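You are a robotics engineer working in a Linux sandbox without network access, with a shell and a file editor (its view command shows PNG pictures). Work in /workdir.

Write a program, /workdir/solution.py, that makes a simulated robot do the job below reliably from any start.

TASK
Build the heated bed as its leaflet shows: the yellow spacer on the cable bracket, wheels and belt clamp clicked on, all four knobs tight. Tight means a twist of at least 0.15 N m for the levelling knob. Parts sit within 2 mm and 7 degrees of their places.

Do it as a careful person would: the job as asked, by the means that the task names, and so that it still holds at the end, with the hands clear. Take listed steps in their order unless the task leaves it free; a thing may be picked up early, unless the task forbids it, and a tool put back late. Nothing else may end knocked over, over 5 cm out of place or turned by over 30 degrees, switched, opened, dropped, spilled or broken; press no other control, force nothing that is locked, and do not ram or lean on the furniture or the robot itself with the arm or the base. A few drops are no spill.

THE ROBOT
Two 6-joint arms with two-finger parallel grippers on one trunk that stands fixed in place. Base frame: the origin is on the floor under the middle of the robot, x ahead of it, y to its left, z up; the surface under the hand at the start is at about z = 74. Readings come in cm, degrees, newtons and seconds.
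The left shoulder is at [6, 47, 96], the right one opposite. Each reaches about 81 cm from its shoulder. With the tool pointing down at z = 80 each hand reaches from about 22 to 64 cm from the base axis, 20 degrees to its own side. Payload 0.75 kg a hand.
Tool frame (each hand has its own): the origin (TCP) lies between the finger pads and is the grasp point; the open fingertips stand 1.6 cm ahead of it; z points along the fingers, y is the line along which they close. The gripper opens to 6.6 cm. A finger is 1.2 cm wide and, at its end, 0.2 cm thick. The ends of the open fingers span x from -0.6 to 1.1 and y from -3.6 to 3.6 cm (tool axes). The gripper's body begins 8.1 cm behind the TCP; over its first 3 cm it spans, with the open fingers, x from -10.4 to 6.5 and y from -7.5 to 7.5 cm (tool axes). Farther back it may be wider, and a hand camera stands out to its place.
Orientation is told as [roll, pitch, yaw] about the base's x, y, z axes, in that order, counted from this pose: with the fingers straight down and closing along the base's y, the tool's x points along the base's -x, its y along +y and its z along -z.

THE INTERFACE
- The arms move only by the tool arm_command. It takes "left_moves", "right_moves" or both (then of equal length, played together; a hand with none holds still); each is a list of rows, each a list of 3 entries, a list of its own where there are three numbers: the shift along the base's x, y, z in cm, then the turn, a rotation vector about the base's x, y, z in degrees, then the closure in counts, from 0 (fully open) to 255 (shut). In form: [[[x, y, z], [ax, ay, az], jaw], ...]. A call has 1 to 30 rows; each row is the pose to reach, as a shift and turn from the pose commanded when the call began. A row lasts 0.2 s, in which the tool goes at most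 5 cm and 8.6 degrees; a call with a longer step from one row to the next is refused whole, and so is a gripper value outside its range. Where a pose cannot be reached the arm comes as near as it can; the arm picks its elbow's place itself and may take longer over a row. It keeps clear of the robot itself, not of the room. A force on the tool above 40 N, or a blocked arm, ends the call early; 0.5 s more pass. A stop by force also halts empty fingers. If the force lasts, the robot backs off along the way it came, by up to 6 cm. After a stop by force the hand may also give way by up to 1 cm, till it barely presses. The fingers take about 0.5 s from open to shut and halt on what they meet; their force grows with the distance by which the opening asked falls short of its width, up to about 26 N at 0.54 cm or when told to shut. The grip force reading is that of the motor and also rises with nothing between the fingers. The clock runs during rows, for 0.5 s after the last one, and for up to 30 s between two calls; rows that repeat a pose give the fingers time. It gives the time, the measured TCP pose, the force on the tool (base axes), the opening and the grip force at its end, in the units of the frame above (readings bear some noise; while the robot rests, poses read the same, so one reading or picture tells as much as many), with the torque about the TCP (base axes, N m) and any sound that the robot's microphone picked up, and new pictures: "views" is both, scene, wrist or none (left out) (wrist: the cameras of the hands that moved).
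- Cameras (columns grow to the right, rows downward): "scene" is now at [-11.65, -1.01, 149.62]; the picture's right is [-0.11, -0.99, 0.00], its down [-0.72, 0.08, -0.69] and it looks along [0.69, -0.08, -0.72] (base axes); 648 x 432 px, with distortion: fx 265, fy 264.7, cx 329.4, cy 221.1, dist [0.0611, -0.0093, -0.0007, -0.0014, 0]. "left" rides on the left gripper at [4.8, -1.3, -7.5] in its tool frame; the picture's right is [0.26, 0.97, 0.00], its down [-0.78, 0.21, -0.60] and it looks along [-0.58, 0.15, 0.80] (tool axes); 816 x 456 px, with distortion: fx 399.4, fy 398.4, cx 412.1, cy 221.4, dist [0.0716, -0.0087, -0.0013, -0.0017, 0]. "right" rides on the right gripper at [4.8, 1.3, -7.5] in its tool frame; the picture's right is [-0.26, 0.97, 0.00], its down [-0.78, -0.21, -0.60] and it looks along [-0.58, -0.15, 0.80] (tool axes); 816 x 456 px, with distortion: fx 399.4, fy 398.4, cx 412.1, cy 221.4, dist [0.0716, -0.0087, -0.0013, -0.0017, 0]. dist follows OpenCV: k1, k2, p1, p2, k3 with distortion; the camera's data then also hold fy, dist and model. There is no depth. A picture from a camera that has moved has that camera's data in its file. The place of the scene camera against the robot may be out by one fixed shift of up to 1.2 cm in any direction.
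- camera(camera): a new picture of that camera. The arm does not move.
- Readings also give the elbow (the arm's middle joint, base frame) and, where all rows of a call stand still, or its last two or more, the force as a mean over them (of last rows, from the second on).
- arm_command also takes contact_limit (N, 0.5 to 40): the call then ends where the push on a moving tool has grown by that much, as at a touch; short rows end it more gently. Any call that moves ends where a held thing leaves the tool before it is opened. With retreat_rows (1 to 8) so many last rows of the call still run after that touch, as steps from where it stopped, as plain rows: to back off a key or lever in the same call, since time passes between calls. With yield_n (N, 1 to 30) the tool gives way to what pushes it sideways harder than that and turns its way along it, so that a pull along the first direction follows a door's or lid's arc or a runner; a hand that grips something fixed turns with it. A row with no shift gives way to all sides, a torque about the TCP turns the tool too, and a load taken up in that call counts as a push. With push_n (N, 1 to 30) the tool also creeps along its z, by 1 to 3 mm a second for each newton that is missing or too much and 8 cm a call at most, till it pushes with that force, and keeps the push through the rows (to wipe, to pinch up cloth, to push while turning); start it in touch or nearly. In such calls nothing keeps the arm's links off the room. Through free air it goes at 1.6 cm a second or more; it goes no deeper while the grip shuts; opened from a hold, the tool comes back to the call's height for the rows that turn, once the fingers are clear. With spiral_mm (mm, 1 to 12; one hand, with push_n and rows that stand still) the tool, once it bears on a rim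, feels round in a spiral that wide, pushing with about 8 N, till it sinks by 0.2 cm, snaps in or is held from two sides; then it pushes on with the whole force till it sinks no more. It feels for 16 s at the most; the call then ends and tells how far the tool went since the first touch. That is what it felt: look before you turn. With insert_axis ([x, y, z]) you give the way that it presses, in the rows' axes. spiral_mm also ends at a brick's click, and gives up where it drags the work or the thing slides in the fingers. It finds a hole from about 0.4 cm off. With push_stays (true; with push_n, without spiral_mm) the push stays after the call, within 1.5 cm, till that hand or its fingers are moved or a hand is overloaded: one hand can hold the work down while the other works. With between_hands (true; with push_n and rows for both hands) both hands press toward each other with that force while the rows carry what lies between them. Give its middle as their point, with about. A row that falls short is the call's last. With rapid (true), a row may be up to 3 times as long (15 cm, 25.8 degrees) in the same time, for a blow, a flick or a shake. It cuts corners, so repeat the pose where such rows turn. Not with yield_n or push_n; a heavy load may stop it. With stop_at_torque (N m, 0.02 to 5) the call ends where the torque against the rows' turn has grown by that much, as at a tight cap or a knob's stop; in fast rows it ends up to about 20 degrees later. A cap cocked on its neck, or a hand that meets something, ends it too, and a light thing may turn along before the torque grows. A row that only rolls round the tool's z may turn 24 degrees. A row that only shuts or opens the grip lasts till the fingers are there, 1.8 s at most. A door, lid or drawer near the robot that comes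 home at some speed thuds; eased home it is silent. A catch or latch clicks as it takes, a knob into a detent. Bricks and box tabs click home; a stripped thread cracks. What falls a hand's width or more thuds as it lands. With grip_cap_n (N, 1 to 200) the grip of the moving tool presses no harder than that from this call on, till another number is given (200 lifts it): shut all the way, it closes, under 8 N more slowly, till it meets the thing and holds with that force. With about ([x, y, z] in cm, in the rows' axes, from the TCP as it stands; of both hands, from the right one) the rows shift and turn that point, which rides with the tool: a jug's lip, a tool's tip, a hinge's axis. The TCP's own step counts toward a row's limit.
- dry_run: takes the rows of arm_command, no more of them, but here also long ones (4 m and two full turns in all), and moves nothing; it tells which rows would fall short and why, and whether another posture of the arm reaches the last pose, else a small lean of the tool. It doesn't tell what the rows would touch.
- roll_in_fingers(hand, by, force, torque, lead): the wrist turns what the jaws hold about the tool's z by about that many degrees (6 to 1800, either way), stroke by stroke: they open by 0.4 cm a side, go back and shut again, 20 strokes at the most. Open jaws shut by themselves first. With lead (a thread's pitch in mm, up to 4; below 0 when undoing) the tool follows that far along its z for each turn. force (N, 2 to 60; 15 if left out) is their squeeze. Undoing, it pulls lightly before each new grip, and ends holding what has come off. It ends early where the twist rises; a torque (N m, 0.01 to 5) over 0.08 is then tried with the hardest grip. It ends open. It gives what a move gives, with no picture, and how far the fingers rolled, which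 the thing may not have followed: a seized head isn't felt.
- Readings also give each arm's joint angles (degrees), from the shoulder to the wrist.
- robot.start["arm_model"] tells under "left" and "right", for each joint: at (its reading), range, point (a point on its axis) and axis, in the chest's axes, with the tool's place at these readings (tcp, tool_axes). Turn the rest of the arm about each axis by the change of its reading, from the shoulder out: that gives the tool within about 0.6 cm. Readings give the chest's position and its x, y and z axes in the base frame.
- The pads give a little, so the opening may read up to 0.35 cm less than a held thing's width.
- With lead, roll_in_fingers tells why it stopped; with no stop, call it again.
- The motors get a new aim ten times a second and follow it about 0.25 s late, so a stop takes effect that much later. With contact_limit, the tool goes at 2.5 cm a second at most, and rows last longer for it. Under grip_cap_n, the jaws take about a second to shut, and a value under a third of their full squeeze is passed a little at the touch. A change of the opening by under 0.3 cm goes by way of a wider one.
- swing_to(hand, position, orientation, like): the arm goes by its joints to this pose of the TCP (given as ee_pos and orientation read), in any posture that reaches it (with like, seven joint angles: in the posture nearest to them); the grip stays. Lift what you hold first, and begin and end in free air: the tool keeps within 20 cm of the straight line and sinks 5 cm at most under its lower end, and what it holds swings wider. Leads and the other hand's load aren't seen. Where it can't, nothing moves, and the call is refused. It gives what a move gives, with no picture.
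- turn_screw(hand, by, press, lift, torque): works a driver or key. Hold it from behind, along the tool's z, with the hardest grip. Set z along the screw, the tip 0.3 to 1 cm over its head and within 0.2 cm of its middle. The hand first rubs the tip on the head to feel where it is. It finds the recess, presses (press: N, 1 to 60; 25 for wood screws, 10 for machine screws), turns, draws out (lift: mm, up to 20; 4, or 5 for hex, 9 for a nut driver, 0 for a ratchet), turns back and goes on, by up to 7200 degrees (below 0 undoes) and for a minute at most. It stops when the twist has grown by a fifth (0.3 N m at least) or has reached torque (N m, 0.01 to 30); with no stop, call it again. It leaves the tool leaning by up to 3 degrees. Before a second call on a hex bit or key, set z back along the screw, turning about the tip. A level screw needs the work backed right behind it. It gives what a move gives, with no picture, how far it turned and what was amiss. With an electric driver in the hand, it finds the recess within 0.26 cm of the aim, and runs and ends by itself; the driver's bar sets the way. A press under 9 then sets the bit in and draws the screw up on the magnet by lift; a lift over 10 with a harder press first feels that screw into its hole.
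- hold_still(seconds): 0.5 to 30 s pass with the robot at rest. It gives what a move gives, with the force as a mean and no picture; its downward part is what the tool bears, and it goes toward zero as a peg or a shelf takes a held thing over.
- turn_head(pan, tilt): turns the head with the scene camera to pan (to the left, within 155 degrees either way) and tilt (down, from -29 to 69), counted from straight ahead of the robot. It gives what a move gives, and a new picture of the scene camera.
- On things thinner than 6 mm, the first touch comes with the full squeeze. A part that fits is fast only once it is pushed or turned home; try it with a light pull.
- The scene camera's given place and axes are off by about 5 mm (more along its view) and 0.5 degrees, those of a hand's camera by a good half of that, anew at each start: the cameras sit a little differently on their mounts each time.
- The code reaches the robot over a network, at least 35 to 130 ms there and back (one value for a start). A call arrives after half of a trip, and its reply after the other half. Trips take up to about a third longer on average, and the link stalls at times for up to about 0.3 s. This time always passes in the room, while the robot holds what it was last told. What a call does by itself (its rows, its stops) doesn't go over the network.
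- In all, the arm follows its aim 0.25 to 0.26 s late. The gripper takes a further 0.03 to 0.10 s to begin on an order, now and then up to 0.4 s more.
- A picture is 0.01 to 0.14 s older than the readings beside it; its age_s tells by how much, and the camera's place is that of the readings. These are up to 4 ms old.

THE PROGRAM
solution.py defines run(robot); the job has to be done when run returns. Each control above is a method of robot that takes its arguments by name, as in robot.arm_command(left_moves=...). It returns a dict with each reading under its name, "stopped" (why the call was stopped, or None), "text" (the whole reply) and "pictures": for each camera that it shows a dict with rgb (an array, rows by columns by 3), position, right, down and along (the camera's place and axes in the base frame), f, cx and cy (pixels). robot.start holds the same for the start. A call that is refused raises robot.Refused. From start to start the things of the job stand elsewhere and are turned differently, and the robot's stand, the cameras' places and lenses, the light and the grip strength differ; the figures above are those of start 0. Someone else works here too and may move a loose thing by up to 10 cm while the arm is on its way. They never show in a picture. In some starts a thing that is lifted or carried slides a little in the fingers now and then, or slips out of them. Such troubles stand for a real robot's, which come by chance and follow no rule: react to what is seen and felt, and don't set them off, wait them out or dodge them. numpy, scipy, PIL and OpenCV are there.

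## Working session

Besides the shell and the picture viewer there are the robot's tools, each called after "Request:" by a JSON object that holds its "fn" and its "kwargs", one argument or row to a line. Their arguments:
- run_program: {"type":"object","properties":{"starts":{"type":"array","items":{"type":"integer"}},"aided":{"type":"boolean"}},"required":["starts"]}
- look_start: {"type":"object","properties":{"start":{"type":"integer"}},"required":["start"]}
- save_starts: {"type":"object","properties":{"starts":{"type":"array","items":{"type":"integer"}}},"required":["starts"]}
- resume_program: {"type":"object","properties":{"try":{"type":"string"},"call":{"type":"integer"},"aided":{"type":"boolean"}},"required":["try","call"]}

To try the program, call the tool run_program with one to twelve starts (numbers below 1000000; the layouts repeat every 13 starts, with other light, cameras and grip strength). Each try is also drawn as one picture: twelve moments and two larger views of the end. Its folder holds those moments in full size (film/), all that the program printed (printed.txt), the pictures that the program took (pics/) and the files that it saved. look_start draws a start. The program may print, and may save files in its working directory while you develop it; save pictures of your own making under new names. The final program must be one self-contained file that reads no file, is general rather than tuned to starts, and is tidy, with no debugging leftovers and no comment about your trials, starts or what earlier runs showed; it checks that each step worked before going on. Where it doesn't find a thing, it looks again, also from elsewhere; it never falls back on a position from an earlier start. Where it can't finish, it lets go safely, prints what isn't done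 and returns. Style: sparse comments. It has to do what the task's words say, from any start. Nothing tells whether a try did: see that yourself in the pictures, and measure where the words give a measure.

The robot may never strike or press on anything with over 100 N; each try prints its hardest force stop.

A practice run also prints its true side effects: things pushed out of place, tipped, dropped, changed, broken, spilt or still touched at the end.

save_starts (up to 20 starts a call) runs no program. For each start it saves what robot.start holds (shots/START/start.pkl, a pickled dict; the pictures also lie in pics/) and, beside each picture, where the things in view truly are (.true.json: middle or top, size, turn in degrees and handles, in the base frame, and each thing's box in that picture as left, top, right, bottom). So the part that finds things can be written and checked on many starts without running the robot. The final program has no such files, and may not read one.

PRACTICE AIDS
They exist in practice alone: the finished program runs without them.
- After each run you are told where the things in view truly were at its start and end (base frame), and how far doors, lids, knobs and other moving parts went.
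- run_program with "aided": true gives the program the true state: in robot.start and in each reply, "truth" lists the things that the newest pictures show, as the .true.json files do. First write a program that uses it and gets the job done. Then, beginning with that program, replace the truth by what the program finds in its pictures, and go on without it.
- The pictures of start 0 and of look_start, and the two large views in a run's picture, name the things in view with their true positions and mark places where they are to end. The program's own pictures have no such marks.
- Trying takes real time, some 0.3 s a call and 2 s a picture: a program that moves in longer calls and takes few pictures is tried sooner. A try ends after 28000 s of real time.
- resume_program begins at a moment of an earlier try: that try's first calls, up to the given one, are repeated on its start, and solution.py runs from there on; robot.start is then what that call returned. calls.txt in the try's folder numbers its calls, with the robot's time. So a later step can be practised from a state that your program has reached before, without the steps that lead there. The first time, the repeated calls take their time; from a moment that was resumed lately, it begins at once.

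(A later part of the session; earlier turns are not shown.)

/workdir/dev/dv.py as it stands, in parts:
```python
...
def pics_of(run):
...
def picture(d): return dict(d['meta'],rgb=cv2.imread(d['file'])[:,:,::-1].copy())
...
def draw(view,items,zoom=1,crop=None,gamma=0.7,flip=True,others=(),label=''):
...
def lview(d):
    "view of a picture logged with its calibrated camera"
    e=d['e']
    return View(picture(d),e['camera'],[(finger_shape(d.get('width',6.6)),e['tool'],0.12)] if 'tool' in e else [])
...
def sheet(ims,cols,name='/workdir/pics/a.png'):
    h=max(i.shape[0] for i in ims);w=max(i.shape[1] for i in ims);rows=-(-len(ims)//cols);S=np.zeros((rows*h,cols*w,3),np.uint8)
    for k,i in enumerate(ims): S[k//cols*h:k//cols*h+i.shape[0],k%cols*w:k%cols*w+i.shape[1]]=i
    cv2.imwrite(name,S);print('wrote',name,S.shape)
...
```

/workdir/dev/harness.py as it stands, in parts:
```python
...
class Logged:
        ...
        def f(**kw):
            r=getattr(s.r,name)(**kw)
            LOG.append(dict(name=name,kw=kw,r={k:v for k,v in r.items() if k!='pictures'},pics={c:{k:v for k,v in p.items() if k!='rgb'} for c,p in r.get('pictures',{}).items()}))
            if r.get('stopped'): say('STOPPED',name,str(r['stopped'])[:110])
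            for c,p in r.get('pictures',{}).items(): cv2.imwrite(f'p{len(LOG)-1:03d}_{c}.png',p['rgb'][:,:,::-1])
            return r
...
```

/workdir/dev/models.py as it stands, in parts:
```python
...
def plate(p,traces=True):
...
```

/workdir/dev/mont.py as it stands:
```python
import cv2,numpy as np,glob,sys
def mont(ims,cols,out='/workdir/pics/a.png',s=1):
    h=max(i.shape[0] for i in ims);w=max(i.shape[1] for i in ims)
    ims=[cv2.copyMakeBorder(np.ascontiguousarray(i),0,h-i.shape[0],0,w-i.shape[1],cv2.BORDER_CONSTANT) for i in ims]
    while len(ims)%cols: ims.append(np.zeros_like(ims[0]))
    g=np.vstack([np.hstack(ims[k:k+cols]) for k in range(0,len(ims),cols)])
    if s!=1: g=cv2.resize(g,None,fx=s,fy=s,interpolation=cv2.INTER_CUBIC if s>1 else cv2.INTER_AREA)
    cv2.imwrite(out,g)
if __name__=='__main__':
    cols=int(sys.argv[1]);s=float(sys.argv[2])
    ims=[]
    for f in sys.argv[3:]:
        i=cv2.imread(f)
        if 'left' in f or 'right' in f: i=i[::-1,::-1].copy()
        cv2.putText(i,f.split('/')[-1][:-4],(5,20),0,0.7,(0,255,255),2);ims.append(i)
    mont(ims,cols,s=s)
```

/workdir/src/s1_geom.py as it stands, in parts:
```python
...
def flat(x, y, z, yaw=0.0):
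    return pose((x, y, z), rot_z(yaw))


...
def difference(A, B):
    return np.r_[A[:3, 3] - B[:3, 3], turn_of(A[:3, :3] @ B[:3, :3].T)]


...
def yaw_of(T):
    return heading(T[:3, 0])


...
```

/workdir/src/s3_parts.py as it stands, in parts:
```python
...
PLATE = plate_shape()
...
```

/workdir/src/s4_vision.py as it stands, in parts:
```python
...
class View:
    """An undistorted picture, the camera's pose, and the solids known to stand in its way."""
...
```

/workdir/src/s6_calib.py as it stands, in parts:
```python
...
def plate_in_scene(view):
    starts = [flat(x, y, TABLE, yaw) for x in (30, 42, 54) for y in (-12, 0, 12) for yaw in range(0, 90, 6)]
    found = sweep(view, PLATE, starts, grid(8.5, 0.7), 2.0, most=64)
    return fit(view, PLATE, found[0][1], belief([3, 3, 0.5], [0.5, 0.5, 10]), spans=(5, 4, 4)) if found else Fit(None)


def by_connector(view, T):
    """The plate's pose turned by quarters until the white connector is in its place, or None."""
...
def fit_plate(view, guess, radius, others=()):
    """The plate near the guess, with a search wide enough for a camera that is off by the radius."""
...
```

Request:
{"fn": "run_program", "kwargs": {
  "starts": [1,2,3,4,5,6,7,8,9,10,11,12]
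}}

```text
start 1: the program ran to its end; ended at 110 s after 57 calls; force stops 0; side effects: none; picture: runs/023_start1/film.png
truly, at the start (base frame, cm): heated bed plate middle [39.9, -0.9, 75.8], turned -92.0 degrees; cable bracket middle [59.4, 18.6, 74.7], turned -22.0 degrees; short bed spacer middle [62.6, -17.3, 74.7], turned -178.0 degrees; tall bed spacer middle [60.8, -12.6, 74.9], turned 35.0 degrees; tall bed spacer middle [49.2, -20.9, 74.9], turned -75.0 degrees; tall bed spacer middle [49.9, -28.2, 74.9], turned 167.0 degrees; bed carriage middle [41.4, 27.9, 76.4], turned 77.0 degrees; rail wheel middle [23.7, -4.6, 74.5], turned -8.0 degrees; rail wheel middle [41.2, -29.0, 74.5], turned 65.0 degrees; rail wheel middle [63.5, -23.9, 74.5], turned -21.0 degrees; rail wheel middle [45.6, -34.4, 74.5], turned 99.0 degrees; belt clamp middle [37.6, -22.2, 74.7], turned -159.0 degrees; levelling knob middle [23.8, -19.3, 74.7], turned -105.0 degrees; levelling knob middle [25.8, -28.9, 74.7], turned -66.0 degrees; levelling knob middle [34.4, -34.0, 74.7], turned -98.0 degrees; levelling knob middle [57.0, -25.6, 74.7], turned -58.0 degrees
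truly, at the end (base frame, cm): heated bed plate middle [39.9, -0.9, 75.8], turned -92.0 degrees; cable bracket middle [59.4, 18.6, 74.7], turned -22.0 degrees; short bed spacer middle [62.6, -17.3, 74.7], turned -178.0 degrees; tall bed spacer middle [60.8, -12.6, 74.9], turned 35.0 degrees; tall bed spacer middle [49.2, -20.9, 74.9], turned -75.0 degrees; tall bed spacer middle [49.9, -28.2, 74.9], turned 167.0 degrees; bed carriage middle [41.4, 27.9, 76.4], turned 77.0 degrees; rail wheel middle [23.7, -4.6, 74.5], turned -8.0 degrees; rail wheel middle [41.2, -29.0, 74.5], turned 65.0 degrees; rail wheel middle [63.5, -23.9, 74.5], turned -21.0 degrees; rail wheel middle [45.6, -34.4, 74.5], turned 99.0 degrees; belt clamp middle [37.6, -22.2, 74.7], turned -159.0 degrees; levelling knob middle [23.8, -19.3, 74.7], turned -105.0 degrees; levelling knob middle [25.8, -28.9, 74.7], turned -66.0 degrees; levelling knob middle [34.4, -34.0, 74.7], turned -98.0 degrees; levelling knob middle [57.0, -25.6, 74.7], turned -58.0 degrees

start 2: the program ran to its end; ended at 103 s after 57 calls; force stops 0; side effects: none; picture: runs/023_start2/film.png
truly, at the start (base frame, cm): heated bed plate middle [42.4, 3.1, 75.8], turned -97.0 degrees; cable bracket middle [60.1, 13.2, 74.7], turned -170.0 degrees; short bed spacer middle [35.5, -25.7, 74.7], turned 27.0 degrees; tall bed spacer middle [61.5, -21.0, 74.9], turned 123.0 degrees; tall bed spacer middle [48.7, -15.7, 74.9], turned -102.0 degrees; tall bed spacer middle [62.2, -15.5, 74.9], turned 62.0 degrees; bed carriage middle [45.9, 28.8, 75.0], turned -178.0 degrees; rail wheel middle [57.0, -19.4, 74.5], turned 29.0 degrees; rail wheel middle [25.2, -22.7, 74.5], turned 127.0 degrees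; rail wheel middle [60.1, -9.7, 74.5], turned 78.0 degrees; rail wheel middle [49.6, -32.3, 74.5], turned -29.0 degrees; belt clamp middle [59.6, 4.5, 74.7], turned -49.0 degrees; levelling knob middle [36.6, -32.6, 74.7], turned 60.0 degrees; levelling knob middle [41.0, -17.1, 74.7], turned 95.0 degrees; levelling knob middle [49.0, -22.9, 74.7], turned 60.0 degrees; levelling knob middle [71.0, -23.2, 74.7], turned 169.0 degrees
truly, at the end (base frame, cm): heated bed plate middle [42.4, 3.1, 75.8], turned -97.0 degrees; cable bracket middle [60.1, 13.2, 74.7], turned -170.0 degrees; short bed spacer middle [35.5, -25.7, 74.7], turned 27.0 degrees; tall bed spacer middle [61.5, -21.0, 74.9], turned 123.0 degrees; tall bed spacer middle [48.7, -15.7, 74.9], turned -102.0 degrees; tall bed spacer middle [62.2, -15.5, 74.9], turned 62.0 degrees; bed carriage middle [45.9, 28.8, 75.0], turned -178.0 degrees; rail wheel middle [57.0, -19.4, 74.5], turned 29.0 degrees; rail wheel middle [25.2, -22.7, 74.5], turned 127.0 degrees; rail wheel middle [60.1, -9.7, 74.5], turned 78.0 degrees; rail wheel middle [49.6, -32.3, 74.5], turned -29.0 degrees; belt clamp middle [59.6, 4.5, 74.7], turned -49.0 degrees; levelling knob middle [36.6, -32.6, 74.7], turned 60.0 degrees; levelling knob middle [41.0, -17.1, 74.7], turned 95.0 degrees; levelling knob middle [49.0, -22.9, 74.7], turned 60.0 degrees; levelling knob middle [71.0, -23.2, 74.7], turned 169.0 degrees

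start 3: the program crashed; ended at 13 s after 5 calls; force stops 0; side effects: none; picture: runs/023_start3/film.png
truly, at the start (base frame, cm): heated bed plate middle [45.4, 5.2, 75.8], turned -83.0 degrees; cable bracket middle [54.0, 30.9, 74.7], turned 91.0 degrees; short bed spacer middle [55.6, -35.4, 74.7], turned 107.0 degrees; tall bed spacer middle [56.9, -23.8, 74.9], turned -48.0 degrees; tall bed spacer middle [39.8, -33.4, 74.9], turned -142.0 degrees; tall bed spacer middle [62.0, 0.7, 74.9], turned 118.0 degrees; bed carriage middle [40.8, 34.3, 76.5], turned 120.0 degrees; rail wheel middle [67.4, -21.2, 74.5], turned -56.0 degrees; rail wheel middle [50.9, -31.3, 74.5], turned -98.0 degrees; rail wheel middle [62.9, -18.9, 74.5], turned 169.0 degrees; rail wheel middle [27.3, -14.6, 74.5], turned 165.0 degrees; belt clamp middle [52.0, -25.5, 74.7], turned 51.0 degrees; levelling knob middle [49.3, -17.1, 74.7], turned 146.0 degrees; levelling knob middle [27.4, -31.4, 74.7], turned 168.0 degrees; levelling knob middle [45.2, -25.9, 74.7], turned 102.0 degrees; levelling knob middle [36.2, -26.5, 74.7], turned -103.0 degrees
truly, at the end (base frame, cm): heated bed plate middle [45.4, 5.2, 75.8], turned -83.0 degrees; cable bracket middle [54.0, 30.9, 74.7], turned 91.0 degrees; tall bed spacer middle [56.9, -23.8, 74.9], turned -48.0 degrees; tall bed spacer middle [39.8, -33.4, 74.9], turned -142.0 degrees; tall bed spacer middle [62.0, 0.7, 74.9], turned 118.0 degrees; bed carriage middle [40.8, 34.3, 76.5], turned 120.0 degrees; rail wheel middle [67.4, -21.2, 74.5], turned -56.0 degrees; rail wheel middle [50.9, -31.3, 74.5], turned -98.0 degrees; rail wheel middle [62.9, -18.9, 74.5], turned 169.0 degrees; rail wheel middle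 [27.3, -14.6, 74.5], turned 165.0 degrees; belt clamp middle [52.0, -25.5, 74.7], turned 51.0 degrees; levelling knob middle [49.3, -17.1, 74.7], turned 146.0 degrees; levelling knob middle [27.4, -31.4, 74.7], turned 168.0 degrees; levelling knob middle [45.2, -25.9, 74.7], turned 102.0 degrees; levelling knob middle [36.2, -26.5, 74.7], turned -103.0 degrees; carriage rest middle [41.0, 25.5, 74.9], turned -90.0 degrees
Traceback (most recent call last):
  File "solution.py", line 1279, in run
    try: main(Logged(robot))
         ~~~~^^^^^^^^^^^^^^^
  File "solution.py", line 1384, in main
    say(arm.name,k,st,round(f.match,2),f.count,difference(f.T,plate),'e',e[-1].round(1))
                                                                         ^
UnboundLocalError: cannot access local variable 'e' where it is not associated with a value

start 4: the program ran to its end; ended at 107 s after 57 calls; force stops 0; side effects: none; picture: runs/023_start4/film.png
truly, at the start (base frame, cm): heated bed plate middle [40.0, 5.0, 75.8], turned -87.0 degrees; cable bracket middle [57.8, 25.9, 74.7], turned -100.0 degrees; short bed spacer middle [59.3, -18.8, 74.7], turned -122.0 degrees; tall bed spacer middle [57.1, -0.1, 74.9], turned -177.0 degrees; tall bed spacer middle [60.6, -24.1, 74.9], turned 1.0 degrees; tall bed spacer middle [31.3, -30.8, 74.9], turned 91.0 degrees; bed carriage middle [51.8, 29.9, 75.9], turned 96.0 degrees; rail wheel middle [51.5, -26.4, 74.5], turned -92.0 degrees; rail wheel middle [30.4, -26.1, 74.5], turned 99.0 degrees; rail wheel middle [30.2, -17.8, 74.5], turned 9.0 degrees; rail wheel middle [32.2, -11.8, 74.5], turned -177.0 degrees; belt clamp middle [36.4, -31.0, 74.7], turned 96.0 degrees; levelling knob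 middle [59.9, -12.7, 74.7], turned 52.0 degrees; levelling knob middle [41.7, -21.9, 74.7], turned 46.0 degrees; levelling knob middle [46.4, -13.5, 74.7], turned -65.0 degrees; levelling knob middle [44.3, -30.2, 74.7], turned 67.0 degrees
truly, at the end (base frame, cm): heated bed plate middle [40.0, 5.0, 75.8], turned -87.0 degrees; cable bracket middle [57.8, 25.9, 74.7], turned -100.0 degrees; tall bed spacer middle [57.1, -0.1, 74.9], turned -177.0 degrees; tall bed spacer middle [60.6, -24.1, 74.9], turned 1.0 degrees; tall bed spacer middle [31.3, -30.8, 74.9], turned 91.0 degrees; bed carriage middle [51.8, 29.9, 75.9], turned 96.0 degrees; rail wheel middle [51.5, -26.4, 74.5], turned -92.0 degrees; rail wheel middle [30.4, -26.1, 74.5], turned 99.0 degrees; rail wheel middle [30.2, -17.8, 74.5], turned 9.0 degrees; rail wheel middle [32.2, -11.8, 74.5], turned -177.0 degrees; belt clamp middle [36.4, -31.0, 74.7], turned 96.0 degrees; levelling knob middle [59.9, -12.7, 74.7], turned 52.0 degrees; levelling knob middle [41.7, -21.9, 74.7], turned 46.0 degrees; levelling knob middle [46.4, -13.5, 74.7], turned -65.0 degrees; levelling knob middle [44.3, -30.2, 74.7], turned 67.0 degrees; green lead middle [37.4, 49.0, 74.3]

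start 5: the program ran to its end; ended at 103 s after 55 calls; force stops 0; side effects: none; picture: runs/023_start5/film.png
truly, at the start (base frame, cm): heated bed plate middle [38.3, 0.8, 75.8], turned -171.0 degrees; cable bracket middle [62.0, 22.4, 74.7], turned 107.0 degrees; short bed spacer middle [61.7, -14.5, 74.7], turned -88.0 degrees; tall bed spacer middle [62.2, -11.0, 74.9], turned -180.0 degrees; tall bed spacer middle [33.6, -16.7, 74.9], turned 140.0 degrees; tall bed spacer middle [52.4, -31.6, 74.9], turned -112.0 degrees; bed carriage middle [43.8, 29.8, 76.7], turned 115.0 degrees; rail wheel middle [61.9, 6.3, 74.5], turned 65.0 degrees; rail wheel middle [42.3, -33.7, 74.5], turned 127.0 degrees; rail wheel middle [45.4, -17.2, 74.5], turned 143.0 degrees; rail wheel middle [46.6, -23.9, 74.5], turned 13.0 degrees; belt clamp middle [37.0, -38.7, 74.7], turned 48.0 degrees; levelling knob middle [56.9, -4.9, 74.7], turned -121.0 degrees; levelling knob middle [29.6, -33.0, 74.7], turned -118.0 degrees; levelling knob middle [55.9, -20.0, 74.7], turned -70.0 degrees; levelling knob middle [35.0, -21.8, 74.7], turned 179.0 degrees
truly, at the end (base frame, cm): heated bed plate middle [38.3, 0.8, 75.8], turned -171.0 degrees; cable bracket middle [62.0, 22.4, 74.7], turned 107.0 degrees; short bed spacer middle [61.7, -14.5, 74.7], turned -88.0 degrees; tall bed spacer middle [62.2, -11.0, 74.9], turned -180.0 degrees; tall bed spacer middle [33.6, -16.7, 74.9], turned 140.0 degrees; tall bed spacer middle [52.4, -31.6, 74.9], turned -112.0 degrees; bed carriage middle [43.8, 29.8, 76.7], turned 115.0 degrees; rail wheel middle [61.9, 6.3, 74.5], turned 65.0 degrees; rail wheel middle [42.3, -33.7, 74.5], turned 127.0 degrees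; rail wheel middle [45.4, -17.2, 74.5], turned 143.0 degrees; rail wheel middle [46.6, -23.9, 74.5], turned 13.0 degrees; belt clamp middle [37.0, -38.7, 74.7], turned 48.0 degrees; levelling knob middle [56.9, -4.9, 74.7], turned -121.0 degrees; levelling knob middle [29.6, -33.0, 74.7], turned -118.0 degrees; levelling knob middle [55.9, -20.0, 74.7], turned -70.0 degrees; levelling knob middle [35.0, -21.8, 74.7], turned 179.0 degrees

start 6: the program ran to its end; ended at 106 s after 57 calls; force stops 0; side effects: none; picture: runs/023_start6/film.png
truly, at the start (base frame, cm): heated bed plate middle [44.0, 1.0, 75.8], turned -90.0 degrees; cable bracket middle [60.2, 23.2, 74.7], turned -141.0 degrees; short bed spacer middle [39.6, -28.9, 74.7], turned 141.0 degrees; tall bed spacer middle [33.3, -28.2, 74.9], turned 142.0 degrees; tall bed spacer middle [44.4, -25.9, 74.9], turned 87.0 degrees; tall bed spacer middle [28.7, -27.0, 74.9], turned 10.0 degrees; bed carriage middle [39.4, 30.4, 76.5], turned -136.0 degrees; rail wheel middle [58.1, -25.4, 74.5], turned 156.0 degrees; rail wheel middle [59.7, -20.8, 74.5], turned -33.0 degrees; rail wheel middle [27.3, -5.8, 74.5], turned 72.0 degrees; rail wheel middle [46.4, -14.5, 74.5], turned 108.0 degrees; belt clamp middle [62.4, 15.5, 74.7], turned -73.0 degrees; levelling knob middle [30.5, -19.0, 74.7], turned -102.0 degrees; levelling knob middle [39.9, -18.0, 74.7], turned 55.0 degrees; levelling knob middle [27.2, 5.5, 74.7], turned -129.0 degrees; levelling knob middle [60.9, -10.1, 74.7], turned 148.0 degrees
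truly, at the end (base frame, cm): heated bed plate middle [44.0, 1.0, 75.8], turned -90.0 degrees; cable bracket middle [60.2, 23.2, 74.7], turned -141.0 degrees; short bed spacer middle [39.6, -28.9, 74.7], turned 141.0 degrees; tall bed spacer middle [33.3, -28.2, 74.9], turned 142.0 degrees; tall bed spacer middle [44.4, -25.9, 74.9], turned 87.0 degrees; tall bed spacer middle [28.7, -27.0, 74.9], turned 10.0 degrees; bed carriage middle [39.4, 30.4, 76.5], turned -136.0 degrees; rail wheel middle [58.1, -25.4, 74.5], turned 156.0 degrees; rail wheel middle [59.7, -20.8, 74.5], turned -33.0 degrees; rail wheel middle [27.3, -5.8, 74.5], turned 72.0 degrees; rail wheel middle [46.4, -14.5, 74.5], turned 108.0 degrees; belt clamp middle [62.4, 15.5, 74.7], turned -73.0 degrees; levelling knob middle [30.5, -19.0, 74.7], turned -102.0 degrees; levelling knob middle [39.9, -18.0, 74.7], turned 55.0 degrees; levelling knob middle [27.2, 5.5, 74.7], turned -129.0 degrees; levelling knob middle [60.9, -10.1, 74.7], turned 148.0 degrees

start 7: the program ran to its end; ended at 108 s after 57 calls; force stops 0; side effects: none; picture: runs/023_start7/film.png
truly, at the start (base frame, cm): heated bed plate middle [44.0, -9.0, 75.8], turned -90.0 degrees; cable bracket middle [62.4, 6.7, 74.7], turned -19.0 degrees; short bed spacer middle [63.2, -20.9, 74.7], turned -103.0 degrees; tall bed spacer middle [64.5, -30.3, 74.9], turned 61.0 degrees; tall bed spacer middle [49.2, -40.1, 74.9], turned 157.0 degrees; tall bed spacer middle [60.4, -3.8, 74.9], turned 147.0 degrees; bed carriage middle [55.1, 19.3, 76.5], turned 26.0 degrees; rail wheel middle [66.3, -14.3, 74.5], turned 71.0 degrees; rail wheel middle [65.1, -39.4, 74.5], turned 164.0 degrees;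 rail wheel middle [49.6, -24.5, 74.5], turned 103.0 degrees; rail wheel middle [42.2, -35.9, 74.5], turned -150.0 degrees; belt clamp middle [56.1, -37.0, 74.7], turned 145.0 degrees; levelling knob middle [27.7, -25.2, 74.7], turned 98.0 degrees; levelling knob middle [38.4, -27.1, 74.7], turned -76.0 degrees; levelling knob middle [55.7, -28.3, 74.7], turned -159.0 degrees; levelling knob middle [33.0, -40.7, 74.7], turned 58.0 degrees
truly, at the end (base frame, cm): heated bed plate middle [44.0, -9.0, 75.8], turned -90.0 degrees; cable bracket middle [62.4, 6.7, 74.7], turned -19.0 degrees; short bed spacer middle [63.2, -20.9, 74.7], turned -103.0 degrees; tall bed spacer middle [64.5, -30.3, 74.9], turned 61.0 degrees; tall bed spacer middle [49.2, -40.1, 74.9], turned 157.0 degrees; tall bed spacer middle [60.4, -3.8, 74.9], turned 147.0 degrees; bed carriage middle [55.1, 19.3, 76.5], turned 26.0 degrees; rail wheel middle [66.3, -14.3, 74.5], turned 71.0 degrees; rail wheel middle [65.1, -39.4, 74.5], turned 164.0 degrees; rail wheel middle [49.6, -24.5, 74.5], turned 103.0 degrees; rail wheel middle [42.2, -35.9, 74.5], turned -150.0 degrees; belt clamp middle [56.1, -37.0, 74.7], turned 145.0 degrees; levelling knob middle [27.7, -25.2, 74.7], turned 98.0 degrees; levelling knob middle [38.4, -27.1, 74.7], turned -76.0 degrees; levelling knob middle [55.7, -28.3, 74.7], turned -159.0 degrees; levelling knob middle [33.0, -40.7, 74.7], turned 58.0 degrees

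start 8: the program crashed; ended at 13 s after 5 calls; force stops 0; side effects: none; picture: runs/023_start8/film.png
truly, at the start (base frame, cm): heated bed plate middle [44.0, 1.0, 75.8], turned -90.0 degrees; cable bracket middle [64.5, 30.7, 74.7], turned -28.0 degrees; short bed spacer middle [37.0, -33.3, 74.7], turned 147.0 degrees; tall bed spacer middle [43.2, -19.9, 74.9], turned -126.0 degrees; tall bed spacer middle [55.3, -23.9, 74.9], turned 125.0 degrees; tall bed spacer middle [50.6, -30.1, 74.9], turned 58.0 degrees; bed carriage middle [39.0, 29.7, 76.8], turned -159.0 degrees; rail wheel middle [56.2, -15.4, 74.5], turned -76.0 degrees; rail wheel middle [63.6, 4.7, 74.5], turned 14.0 degrees; rail wheel middle [51.0, -16.2, 74.5], turned -31.0 degrees; rail wheel middle [59.4, -7.8, 74.5], turned 67.0 degrees; belt clamp middle [64.3, -28.0, 74.7], turned 24.0 degrees; levelling knob middle [28.1, -11.3, 74.7], turned -84.0 degrees; levelling knob middle [42.7, -25.8, 74.7], turned -93.0 degrees; levelling knob middle [31.2, -23.1, 74.7], turned -114.0 degrees; levelling knob middle [28.8, -31.6, 74.7], turned 54.0 degrees
truly, at the end (base frame, cm): heated bed plate middle [44.0, 1.0, 75.8], turned -90.0 degrees; cable bracket middle [64.5, 30.7, 74.7], turned -28.0 degrees; short bed spacer middle [37.0, -33.3, 74.7], turned 147.0 degrees; tall bed spacer middle [43.2, -19.9, 74.9], turned -126.0 degrees; tall bed spacer middle [55.3, -23.9, 74.9], turned 125.0 degrees; tall bed spacer middle [50.6, -30.1, 74.9], turned 58.0 degrees; bed carriage middle [39.0, 29.7, 76.8], turned -159.0 degrees; rail wheel middle [56.2, -15.4, 74.5], turned -76.0 degrees; rail wheel middle [63.6, 4.7, 74.5], turned 14.0 degrees; rail wheel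 middle [51.0, -16.2, 74.5], turned -31.0 degrees; rail wheel middle [59.4, -7.8, 74.5], turned 67.0 degrees; belt clamp middle [64.3, -28.0, 74.7], turned 24.0 degrees; levelling knob middle [28.1, -11.3, 74.7], turned -84.0 degrees; levelling knob middle [42.7, -25.8, 74.7], turned -93.0 degrees; levelling knob middle [31.2, -23.1, 74.7], turned -114.0 degrees; levelling knob middle [28.8, -31.6, 74.7], turned 54.0 degrees
Traceback (most recent call last):
  File "solution.py", line 1279, in run
    try: main(Logged(robot))
         ~~~~^^^^^^^^^^^^^^^
  File "solution.py", line 1384, in main
    say(arm.name,k,st,round(f.match,2),f.count,difference(f.T,plate),'e',e[-1].round(1))
                                                                         ^
UnboundLocalError: cannot access local variable 'e' where it is not associated with a value

start 9: the program ran to its end; ended at 106 s after 57 calls; force stops 0; side effects: none; picture: runs/023_start9/film.png
truly, at the start (base frame, cm): heated bed plate middle [39.0, -4.0, 75.8], turned -90.0 degrees; cable bracket middle [57.9, 15.4, 74.7], turned 124.0 degrees; short bed spacer middle [22.3, -37.9, 74.7], turned 143.0 degrees; tall bed spacer middle [60.4, -20.1, 74.9], turned 19.0 degrees; tall bed spacer middle [36.4, -29.5, 74.9], turned 8.0 degrees; tall bed spacer middle [55.3, -27.2, 74.9], turned 63.0 degrees; bed carriage middle [39.4, 24.1, 76.4], turned 83.0 degrees; rail wheel middle [58.9, -32.1, 74.5], turned -84.0 degrees; rail wheel middle [35.5, -20.5, 74.5], turned -138.0 degrees; rail wheel middle [55.7, -2.8, 74.5], turned 38.0 degrees; rail wheel middle [54.9, -8.3, 74.5], turned 57.0 degrees; belt clamp middle [52.7, -21.1, 74.7], turned -73.0 degrees; levelling knob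 middle [22.7, -14.8, 74.7], turned -172.0 degrees; levelling knob middle [44.5, -31.2, 74.7], turned -172.0 degrees; levelling knob middle [27.9, -31.4, 74.7], turned -50.0 degrees; levelling knob middle [43.3, -21.5, 74.7], turned 165.0 degrees
truly, at the end (base frame, cm): heated bed plate middle [39.0, -4.0, 75.8], turned -90.0 degrees; cable bracket middle [57.9, 15.4, 74.7], turned 124.0 degrees; short bed spacer middle [22.3, -37.9, 74.7], turned 143.0 degrees; tall bed spacer middle [60.4, -20.1, 74.9], turned 19.0 degrees; tall bed spacer middle [36.4, -29.5, 74.9], turned 8.0 degrees; tall bed spacer middle [55.3, -27.2, 74.9], turned 63.0 degrees; bed carriage middle [39.4, 24.1, 76.4], turned 83.0 degrees; rail wheel middle [58.9, -32.1, 74.5], turned -84.0 degrees; rail wheel middle [35.5, -20.5, 74.5], turned -138.0 degrees; rail wheel middle [55.7, -2.8, 74.5], turned 38.0 degrees; rail wheel middle [54.9, -8.3, 74.5], turned 57.0 degrees; belt clamp middle [52.7, -21.1, 74.7], turned -73.0 degrees; levelling knob middle [22.7, -14.8, 74.7], turned -172.0 degrees; levelling knob middle [44.5, -31.2, 74.7], turned -172.0 degrees; levelling knob middle [27.9, -31.4, 74.7], turned -50.0 degrees; levelling knob middle [43.3, -21.5, 74.7], turned 165.0 degrees

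start 10: the program ran to its end; ended at 106 s after 57 calls; force stops 0; side effects: none; picture: runs/023_start10/film.png
truly, at the start (base frame, cm): heated bed plate middle [40.4, -4.1, 75.8], turned 86.0 degrees; cable bracket middle [62.3, 4.3, 74.7], turned -165.0 degrees; short bed spacer middle [57.2, -18.2, 74.7], turned -94.0 degrees; tall bed spacer middle [62.5, -12.1, 74.9], turned 103.0 degrees; tall bed spacer middle [29.7, -24.1, 74.9], turned 138.0 degrees; tall bed spacer middle [46.2, -38.2, 74.9], turned -36.0 degrees; bed carriage middle [52.6, 22.5, 76.0], turned 93.0 degrees; rail wheel middle [35.9, -25.6, 74.5], turned -14.0 degrees; rail wheel middle [47.2, -43.4, 74.5], turned -95.0 degrees; rail wheel middle [29.7, -39.2, 74.5], turned 159.0 degrees; rail wheel middle [50.5, -33.6, 74.5], turned -40.0 degrees; belt clamp middle [70.4, -35.7, 74.7], turned 129.0 degrees; levelling knob middle [45.1, -27.2, 74.7], turned -114.0 degrees; levelling knob middle [35.8, -35.2, 74.7], turned -71.0 degrees; levelling knob middle [63.5, -20.6, 74.7], turned 149.0 degrees; levelling knob middle [55.4, -40.9, 74.7], turned -97.0 degrees
truly, at the end (base frame, cm): heated bed plate middle [40.4, -4.1, 75.8], turned 86.0 degrees; cable bracket middle [62.3, 4.3, 74.7], turned -165.0 degrees; short bed spacer middle [57.2, -18.2, 74.7], turned -94.0 degrees; tall bed spacer middle [62.5, -12.1, 74.9], turned 103.0 degrees; tall bed spacer middle [29.7, -24.1, 74.9], turned 138.0 degrees; tall bed spacer middle [46.2, -38.2, 74.9], turned -36.0 degrees; bed carriage middle [52.6, 22.5, 76.0], turned 93.0 degrees; rail wheel middle [35.9, -25.6, 74.5], turned -14.0 degrees; rail wheel middle [47.2, -43.4, 74.5], turned -95.0 degrees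; rail wheel middle [29.7, -39.2, 74.5], turned 159.0 degrees; rail wheel middle [50.5, -33.6, 74.5], turned -40.0 degrees; belt clamp middle [70.4, -35.7, 74.7], turned 129.0 degrees; levelling knob middle [45.1, -27.2, 74.7], turned -114.0 degrees; levelling knob middle [35.8, -35.2, 74.7], turned -71.0 degrees; levelling knob middle [63.5, -20.6, 74.7], turned 149.0 degrees; levelling knob middle [55.4, -40.9, 74.7], turned -97.0 degrees

start 11: the program ran to its end; ended at 106 s after 57 calls; force stops 0; side effects: none; picture: runs/023_start11/film.png
truly, at the start (base frame, cm): heated bed plate middle [44.0, -4.0, 75.8], turned -90.0 degrees; cable bracket middle [57.5, 16.9, 74.7], turned 57.0 degrees; short bed spacer middle [59.7, -33.7, 74.7], turned -74.0 degrees; tall bed spacer middle [52.9, -29.6, 74.9], turned -2.0 degrees; tall bed spacer middle [59.6, -5.6, 74.9], turned -145.0 degrees; tall bed spacer middle [27.3, -4.7, 74.9], turned 79.0 degrees; bed carriage middle [42.7, 25.3, 76.8], turned -14.0 degrees; rail wheel middle [46.4, -36.0, 74.5], turned -87.0 degrees; rail wheel middle [32.3, -36.2, 74.5], turned -165.0 degrees; rail wheel middle [62.0, -17.2, 74.5], turned 63.0 degrees; rail wheel middle [42.5, -22.2, 74.5], turned -20.0 degrees; belt clamp middle [63.3, -29.0, 74.7], turned 69.0 degrees; levelling knob middle [30.9, -27.2, 74.7], turned 96.0 degrees; levelling knob middle [25.0, -13.1, 74.7], turned 61.0 degrees; levelling knob middle [55.2, -21.7, 74.7], turned 15.0 degrees; levelling knob middle [39.0, -31.3, 74.7], turned -90.0 degrees
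truly, at the end (base frame, cm): heated bed plate middle [44.0, -4.0, 75.8], turned -90.0 degrees; cable bracket middle [57.5, 16.9, 74.7], turned 57.0 degrees; short bed spacer middle [59.7, -33.7, 74.7], turned -74.0 degrees; tall bed spacer middle [52.9, -29.6, 74.9], turned -2.0 degrees; tall bed spacer middle [59.6, -5.6, 74.9], turned -145.0 degrees; tall bed spacer middle [27.3, -4.7, 74.9], turned 79.0 degrees; bed carriage middle [42.7, 25.3, 76.8], turned -14.0 degrees; rail wheel middle [46.4, -36.0, 74.5], turned -87.0 degrees; rail wheel middle [32.3, -36.2, 74.5], turned -165.0 degrees; rail wheel middle [62.0, -17.2, 74.5], turned 63.0 degrees; rail wheel middle [42.5, -22.2, 74.5], turned -20.0 degrees; belt clamp middle [63.3, -29.0, 74.7], turned 69.0 degrees; levelling knob middle [30.9, -27.2, 74.7], turned 96.0 degrees; levelling knob middle [25.0, -13.1, 74.7], turned 61.0 degrees; levelling knob middle [55.2, -21.7, 74.7], turned 15.0 degrees; levelling knob middle [39.0, -31.3, 74.7], turned -90.0 degrees

start 12: the program ran to its end; ended at 106 s after 57 calls; force stops 0; side effects: none; picture: runs/023_start12/film.png
truly, at the start (base frame, cm): heated bed plate middle [44.0, 1.0, 75.8], turned -90.0 degrees; cable bracket middle [64.2, 5.3, 74.7], turned -167.0 degrees; short bed spacer middle [65.9, -28.7, 74.7], turned 9.0 degrees; tall bed spacer middle [57.5, -28.2, 74.9], turned 79.0 degrees; tall bed spacer middle [29.9, -29.0, 74.9], turned -164.0 degrees; tall bed spacer middle [36.8, -28.4, 74.9], turned -8.0 degrees; bed carriage middle [39.5, 28.9, 76.6], turned 85.0 degrees; rail wheel middle [64.2, 15.5, 74.5], turned -78.0 degrees; rail wheel middle [63.2, -12.3, 74.5], turned 47.0 degrees; rail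 wheel middle [65.8, -19.7, 74.5], turned 165.0 degrees; rail wheel middle [49.0, -16.9, 74.5], turned -58.0 degrees; belt clamp middle [53.0, -31.0, 74.7], turned -161.0 degrees; levelling knob middle [26.9, -11.7, 74.7], turned -164.0 degrees; levelling knob middle [27.2, 0.7, 74.7], turned -150.0 degrees; levelling knob middle [44.4, -24.9, 74.7], turned 63.0 degrees; levelling knob middle [42.9, -32.8, 74.7], turned -162.0 degrees
truly, at the end (base frame, cm): heated bed plate middle [44.0, 1.0, 75.8], turned -90.0 degrees; cable bracket middle [64.2, 5.3, 74.7], turned -167.0 degrees; short bed spacer middle [65.9, -28.7, 74.7], turned 9.0 degrees; tall bed spacer middle [57.5, -28.2, 74.9], turned 79.0 degrees; tall bed spacer middle [29.9, -29.0, 74.9], turned -164.0 degrees; tall bed spacer middle [36.8, -28.4, 74.9], turned -8.0 degrees; bed carriage middle [39.5, 28.9, 76.6], turned 85.0 degrees; rail wheel middle [64.2, 15.5, 74.5], turned -78.0 degrees; rail wheel middle [63.2, -12.3, 74.5], turned 47.0 degrees; rail wheel middle [65.8, -19.7, 74.5], turned 165.0 degrees; rail wheel middle [49.0, -16.9, 74.5], turned -58.0 degrees; belt clamp middle [53.0, -31.0, 74.7], turned -161.0 degrees; levelling knob middle [26.9, -11.7, 74.7], turned -164.0 degrees; levelling knob middle [27.2, 0.7, 74.7], turned -150.0 degrees; levelling knob middle [44.4, -24.9, 74.7], turned 63.0 degrees; levelling knob middle [42.9, -32.8, 74.7], turned -162.0 degrees
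```

```bash
cd /workdir; ls runs | tail -12; for d in runs/023_*; do echo $d; grep -E "plate|skip|STOP" $d/out.txt | cut -c1-160; done; cat runs/023_start7/out.txt | cut -c1-140
```

```text
023_start1
023_start10
023_start11
023_start12
023_start2
023_start3
023_start4
023_start5
023_start6
023_start7
023_start8
023_start9
runs/023_start1
[57] plate [40.05 -0.67 74.  ] -91.80855136364887 [0.9 1.5 1.1 2.2 1.7 0.5 1.2 1.6 1.7 1.6 2.2 1.6 1.7 1.8]
runs/023_start10
[57] plate [40.3 -4.1 74. ] 85.94212367602934 [1.  1.3 0.8 1.2 1.4 0.9 1.2 2.3 2.7 1.9 1.8 2.1 1.6 2.1]
runs/023_start11
[57] plate [44.22 -4.32 74.  ] -90.94457831584869 [1.5 1.8 0.9 1.9 2.1 2.7 1.2 0.6 1.5 1.5 1.4 2.  2.6 1.5]
runs/023_start12
[57] plate [44.16  1.55 74.  ] -89.47082302422706 [1.6 1.  1.3 1.5 2.1 2.1 1.8 1.3 1.9 1.1 1.6 3.  1.2 2.7]
runs/023_start2
[57] plate [42.41  2.89 74.  ] -96.90524480273997 [1.5 1.4 1.4 1.8 2.  1.9 2.1 0.7 1.1 1.7 1.2 1.1 2.  1.3]
runs/023_start3
runs/023_start4
[57] plate [39.7   5.02 74.  ] -87.34457481591558 [1.2 1.6 2.  3.  3.2 2.5 2.9 1.1 1.4 1.5 0.8 2.  3.1 2.1]
runs/023_start5
[7] skip 2
[55] plate [39.48 -0.09 74.  ] -173.93748021833872 [0.3 2.3 3.  0.8 2.3 2.1 3.5 1.2]
runs/023_start6
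[57] plate [43.65  1.12 74.  ] -90.29484297525964 [0.9 1.2 1.9 1.9 2.2 1.3 1.7 1.8 2.5 1.3 2.9 2.9 3.  3.1]
runs/023_start7
[57] plate [44.39 -9.05 74.  ] -89.74280992330942 [1.1 1.8 1.8 2.1 1.7 2.3 1.6 1.6 1.5 0.8 1.9 2.2 0.9 1.5]
runs/023_start8
runs/023_start9
[57] plate [39.06 -4.04 74.  ] -90.08764387175766 [1.2 0.9 1.3 2.1 2.  0.8 1.8 0.9 1.3 1.1 0.8 1.3 1.6 1.6]
[3] scene [44.44 -8.77 74.  ] -89.90240533164909
[5] left 0 None 0.86 814 [ 2.63  2.66 -0.46  4.15 -4.1   0.09] e 0.1
[7] left 1 None 0.88 686 [ 0.13 -0.07  0.03 -0.36  0.04  1.95] e 0.8
[9] left 2 None 0.86 660 [ 0.44 -0.13  0.04 -0.14 -0.07  0.34] e 1.0
[11] left 3 None 0.78 739 [ 0.21 -0.07  0.04  0.1  -0.37 -0.07] e 1.8
[13] left 4 None 0.66 682 [ 0.07  0.09  0.03  0.32 -0.16 -0.11] e 1.7
[16] left 5 None 0.81 716 [ 0.01 -0.05  0.03  0.16  0.02  0.04] e 2.0
[18] left 6 None 0.5 740 [-0.02  0.02  0.01  0.09  0.17 -0.07] e 1.6
[18] [-0.01 -0.34  0.02  5.34 -0.72 -1.9   0.29 -0.01 -0.21  0.41 -0.04  0.03 -0.    0.    0.04]
[21] view 26 4 [23.02  4.81 96.52] [ 67.69  36.34  56.95  -4.52 108.02   4.59]
[23] view 58 6 [49.05 10.54 94.36] [40.33 48.13 37.32 -5.52 94.74  3.89]
[25] view 62 24 [54.17 25.03 95.21] [24.57 42.43 46.34 -5.48 96.79  4.32]
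[27] view 46 30 [43.39 28.54 96.53] [ 25.77  27.47  71.98  -4.24 101.83   4.72]
[29] view 29 27 [25.79 26.69 96.76] [ 44.92   2.27 108.08  -4.17  90.56   5.62]
[32] right 0 None 0.58 808 [-1.02 -0.93 -0.66 -2.47  1.08  2.16] e 0.1
[34] right 1 None 0.56 694 [ 0.14 -0.2  -0.03  0.33 -0.13  0.1 ] e 0.9
[36] right 2 None 0.65 655 [ 0.01 -0.01 -0.06 -0.01 -0.09 -0.09] e 0.4
[38] right 3 None 0.74 672 [-0.32 -0.02 -0.04  0.15  0.06  0.27] e 1.2
[40] right 4 None 0.6 711 [ 0.08  0.01 -0.02 -0.39 -0.25  0.05] e 2.2
[43] right 5 None 0.44 734 [ 0.03 -0.02 -0.01  0.06 -0.16 -0.02] e 1.0
[45] right 6 None 0.56 604 [ 0.04 -0.01  0.03 -0.14 -0.21  0.04] e 1.5
[45] [-0.   -0.12  0.21  1.07 -2.21  2.2  -0.14  0.21 -0.25  0.15 -0.17  0.02 -0.03 -0.32  0.08]
[48] view 26 4 [22.55 -5.08 96.62] [ 68.1   35.85  57.14   0.02 109.41   1.03]
[50] view 58 6 [ 48.52 -10.8   94.14] [40.68 46.68 39.94 -1.2  94.78  0.18]
[52] view 62 24 [ 53.7  -25.05  95.22] [24.96 42.22 46.25 -0.91 98.94  0.61]
[54] view 46 30 [ 43.08 -28.78  96.79] [ 26.14  26.35  72.7   -0.21 102.76   1.2 ]
[56] view 29 27 [ 25.68 -26.83  96.57] [ 45.11   2.29 108.05   0.35  91.56   1.88]
[57] plate [44.39 -9.05 74.  ] -89.74280992330942 [1.1 1.8 1.8 2.1 1.7 2.3 1.6 1.6 1.5 0.8 1.9 2.2 0.9 1.5]
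[57] CHECK 57  t 108.4
```

```bash
cd /workdir
head -22 runs/023_start5/out.txt | cut -c1-120; cd dev; cat > t4.py <<'E'
from dv import *
ims=[]
for S,n in ((3,1),(8,1),(5,1),(5,2),(5,3),(5,4)):
    P=pics_of(f'023_start{S}');sc=View(picture(P[0]));plate=by_connector(sc,plate_in_scene(sc).T);plate=flat(*plate[:2,3],74,yaw_of(plate))
    d=P[n];v=lview(d);v.screens=[(s,T,.5) for s,T,_ in v.screens];f=fit_plate(v,plate,6);print(S,n,difference(f.T,plate),f.match)
    ims.append(draw(v,[(PLATE,f.T),(PLATE,plate)],.7,label=f'{S} {n}'))
sheet(ims,3)
E
python3 t4.py
```

```text
[3] scene [38.32  1.74 74.  ] -171.37606887718593
[5] left 0 None 0.31 814 [ 1.02 -4.25 -1.06 -4.28 -1.2  -1.68] e 9.0
[7] left 1 None 0.22 694 [ 0.47  0.31 -0.54 -1.91  0.12 -0.71] e 9.0
[7] skip 2
[9] left 3 None 0.23 728 [-1.28  0.41  0.21 -0.43 -2.1   0.14] e 9.0
[11] left 4 None 0.19 695 [-1.    1.25  1.01 -2.34 -0.85  1.06] e 9.0
[14] left 5 None 0.22 778 [-1.31  1.42  0.2  -0.94 -0.55  0.46] e 9.0
[16] left 6 None 0.17 607 [-0.57  1.23  0.44 -1.3  -2.24 -0.66] e 9.0
[16] [-0.55 -0.09  0.65 -0.58  1.47  0.54  1.13  0.03 -1.08 -0.57  0.68 -0.38 -0.4   0.74  0.57]
[19] view 26 4 [22.88  3.65 95.3 ] [ 68.86  41.19  50.53   1.31 106.24   2.7 ]
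[21] view 58 6 [48.85  9.89 93.11] [41.9  47.67 40.57  0.12 85.94  2.78]
[23] view 62 24 [54.92 24.14 94.46] [26.13 48.71 36.08  0.56 97.98  3.2 ]
[25] view 46 30 [44.05 27.79 95.29] [27.41 31.15 68.14  1.83 98.63  3.71]
[27] view 29 27 [26.31 25.41 95.5 ] [ 46.63   6.88 104.83   2.22  86.07   4.54]
[30] right 0 None 0.58 757 [-1.75  1.07 -0.1  -0.09  0.4   2.41] e 0.1
[32] right 1 None 0.67 656 [ 0.31 -0.04 -0.04  0.16  0.11  2.04] e 1.2
[34] right 2 None 0.63 619 [-0.17 -0.3  -0.06  0.31  0.45 -1.15] e 0.7
[36] right 3 None 0.84 795 [ 0.07 -0.37 -0.01 -0.49 -0.61  0.18] e 2.0
[38] right 4 None 0.75 657 [ 0.02  0.02 -0.   -0.16 -0.24  0.2 ] e 1.5
[41] right 5 None 0.64 700 [-0.08  0.05  0.05 -0.27 -0.09  0.01] e 2.9
[43] right 6 None 0.72 703 [ 0.04 -0.02  0.03 -0.07  0.06 -0.04] e 1.2
[43] [-1.   -0.41  0.17 -0.74 -0.29  2.99 -0.23 -0.04  0.07 -0.06  0.3   0.04  0.01 -0.08 -0.12]
3 1 [ 2.56  -3.317  0.088 -4.999  1.991 -9.538] 0.284780034779635
8 1 [ 3.739 -2.034 -0.522 -4.414  3.667 -5.871] 0.2951309969265988
5 1 [ 1.75  -5.492 -1.062 -4.275 -1.213 -2.144] 0.31466163423107085
5 2 [ 1.206 -0.935 -0.536 -1.945  0.151 -1.201] 0.21920755093832112
5 3 [ 0.637 -0.963  2.206 10.398 -1.883  1.971] 0.20467813175750552
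5 4 [-1.368 -3.181 -0.855  0.267  1.353 -2.226] 0.2015724234408416
wrote /workdir/pics/a.png (638, 1713, 3)
```

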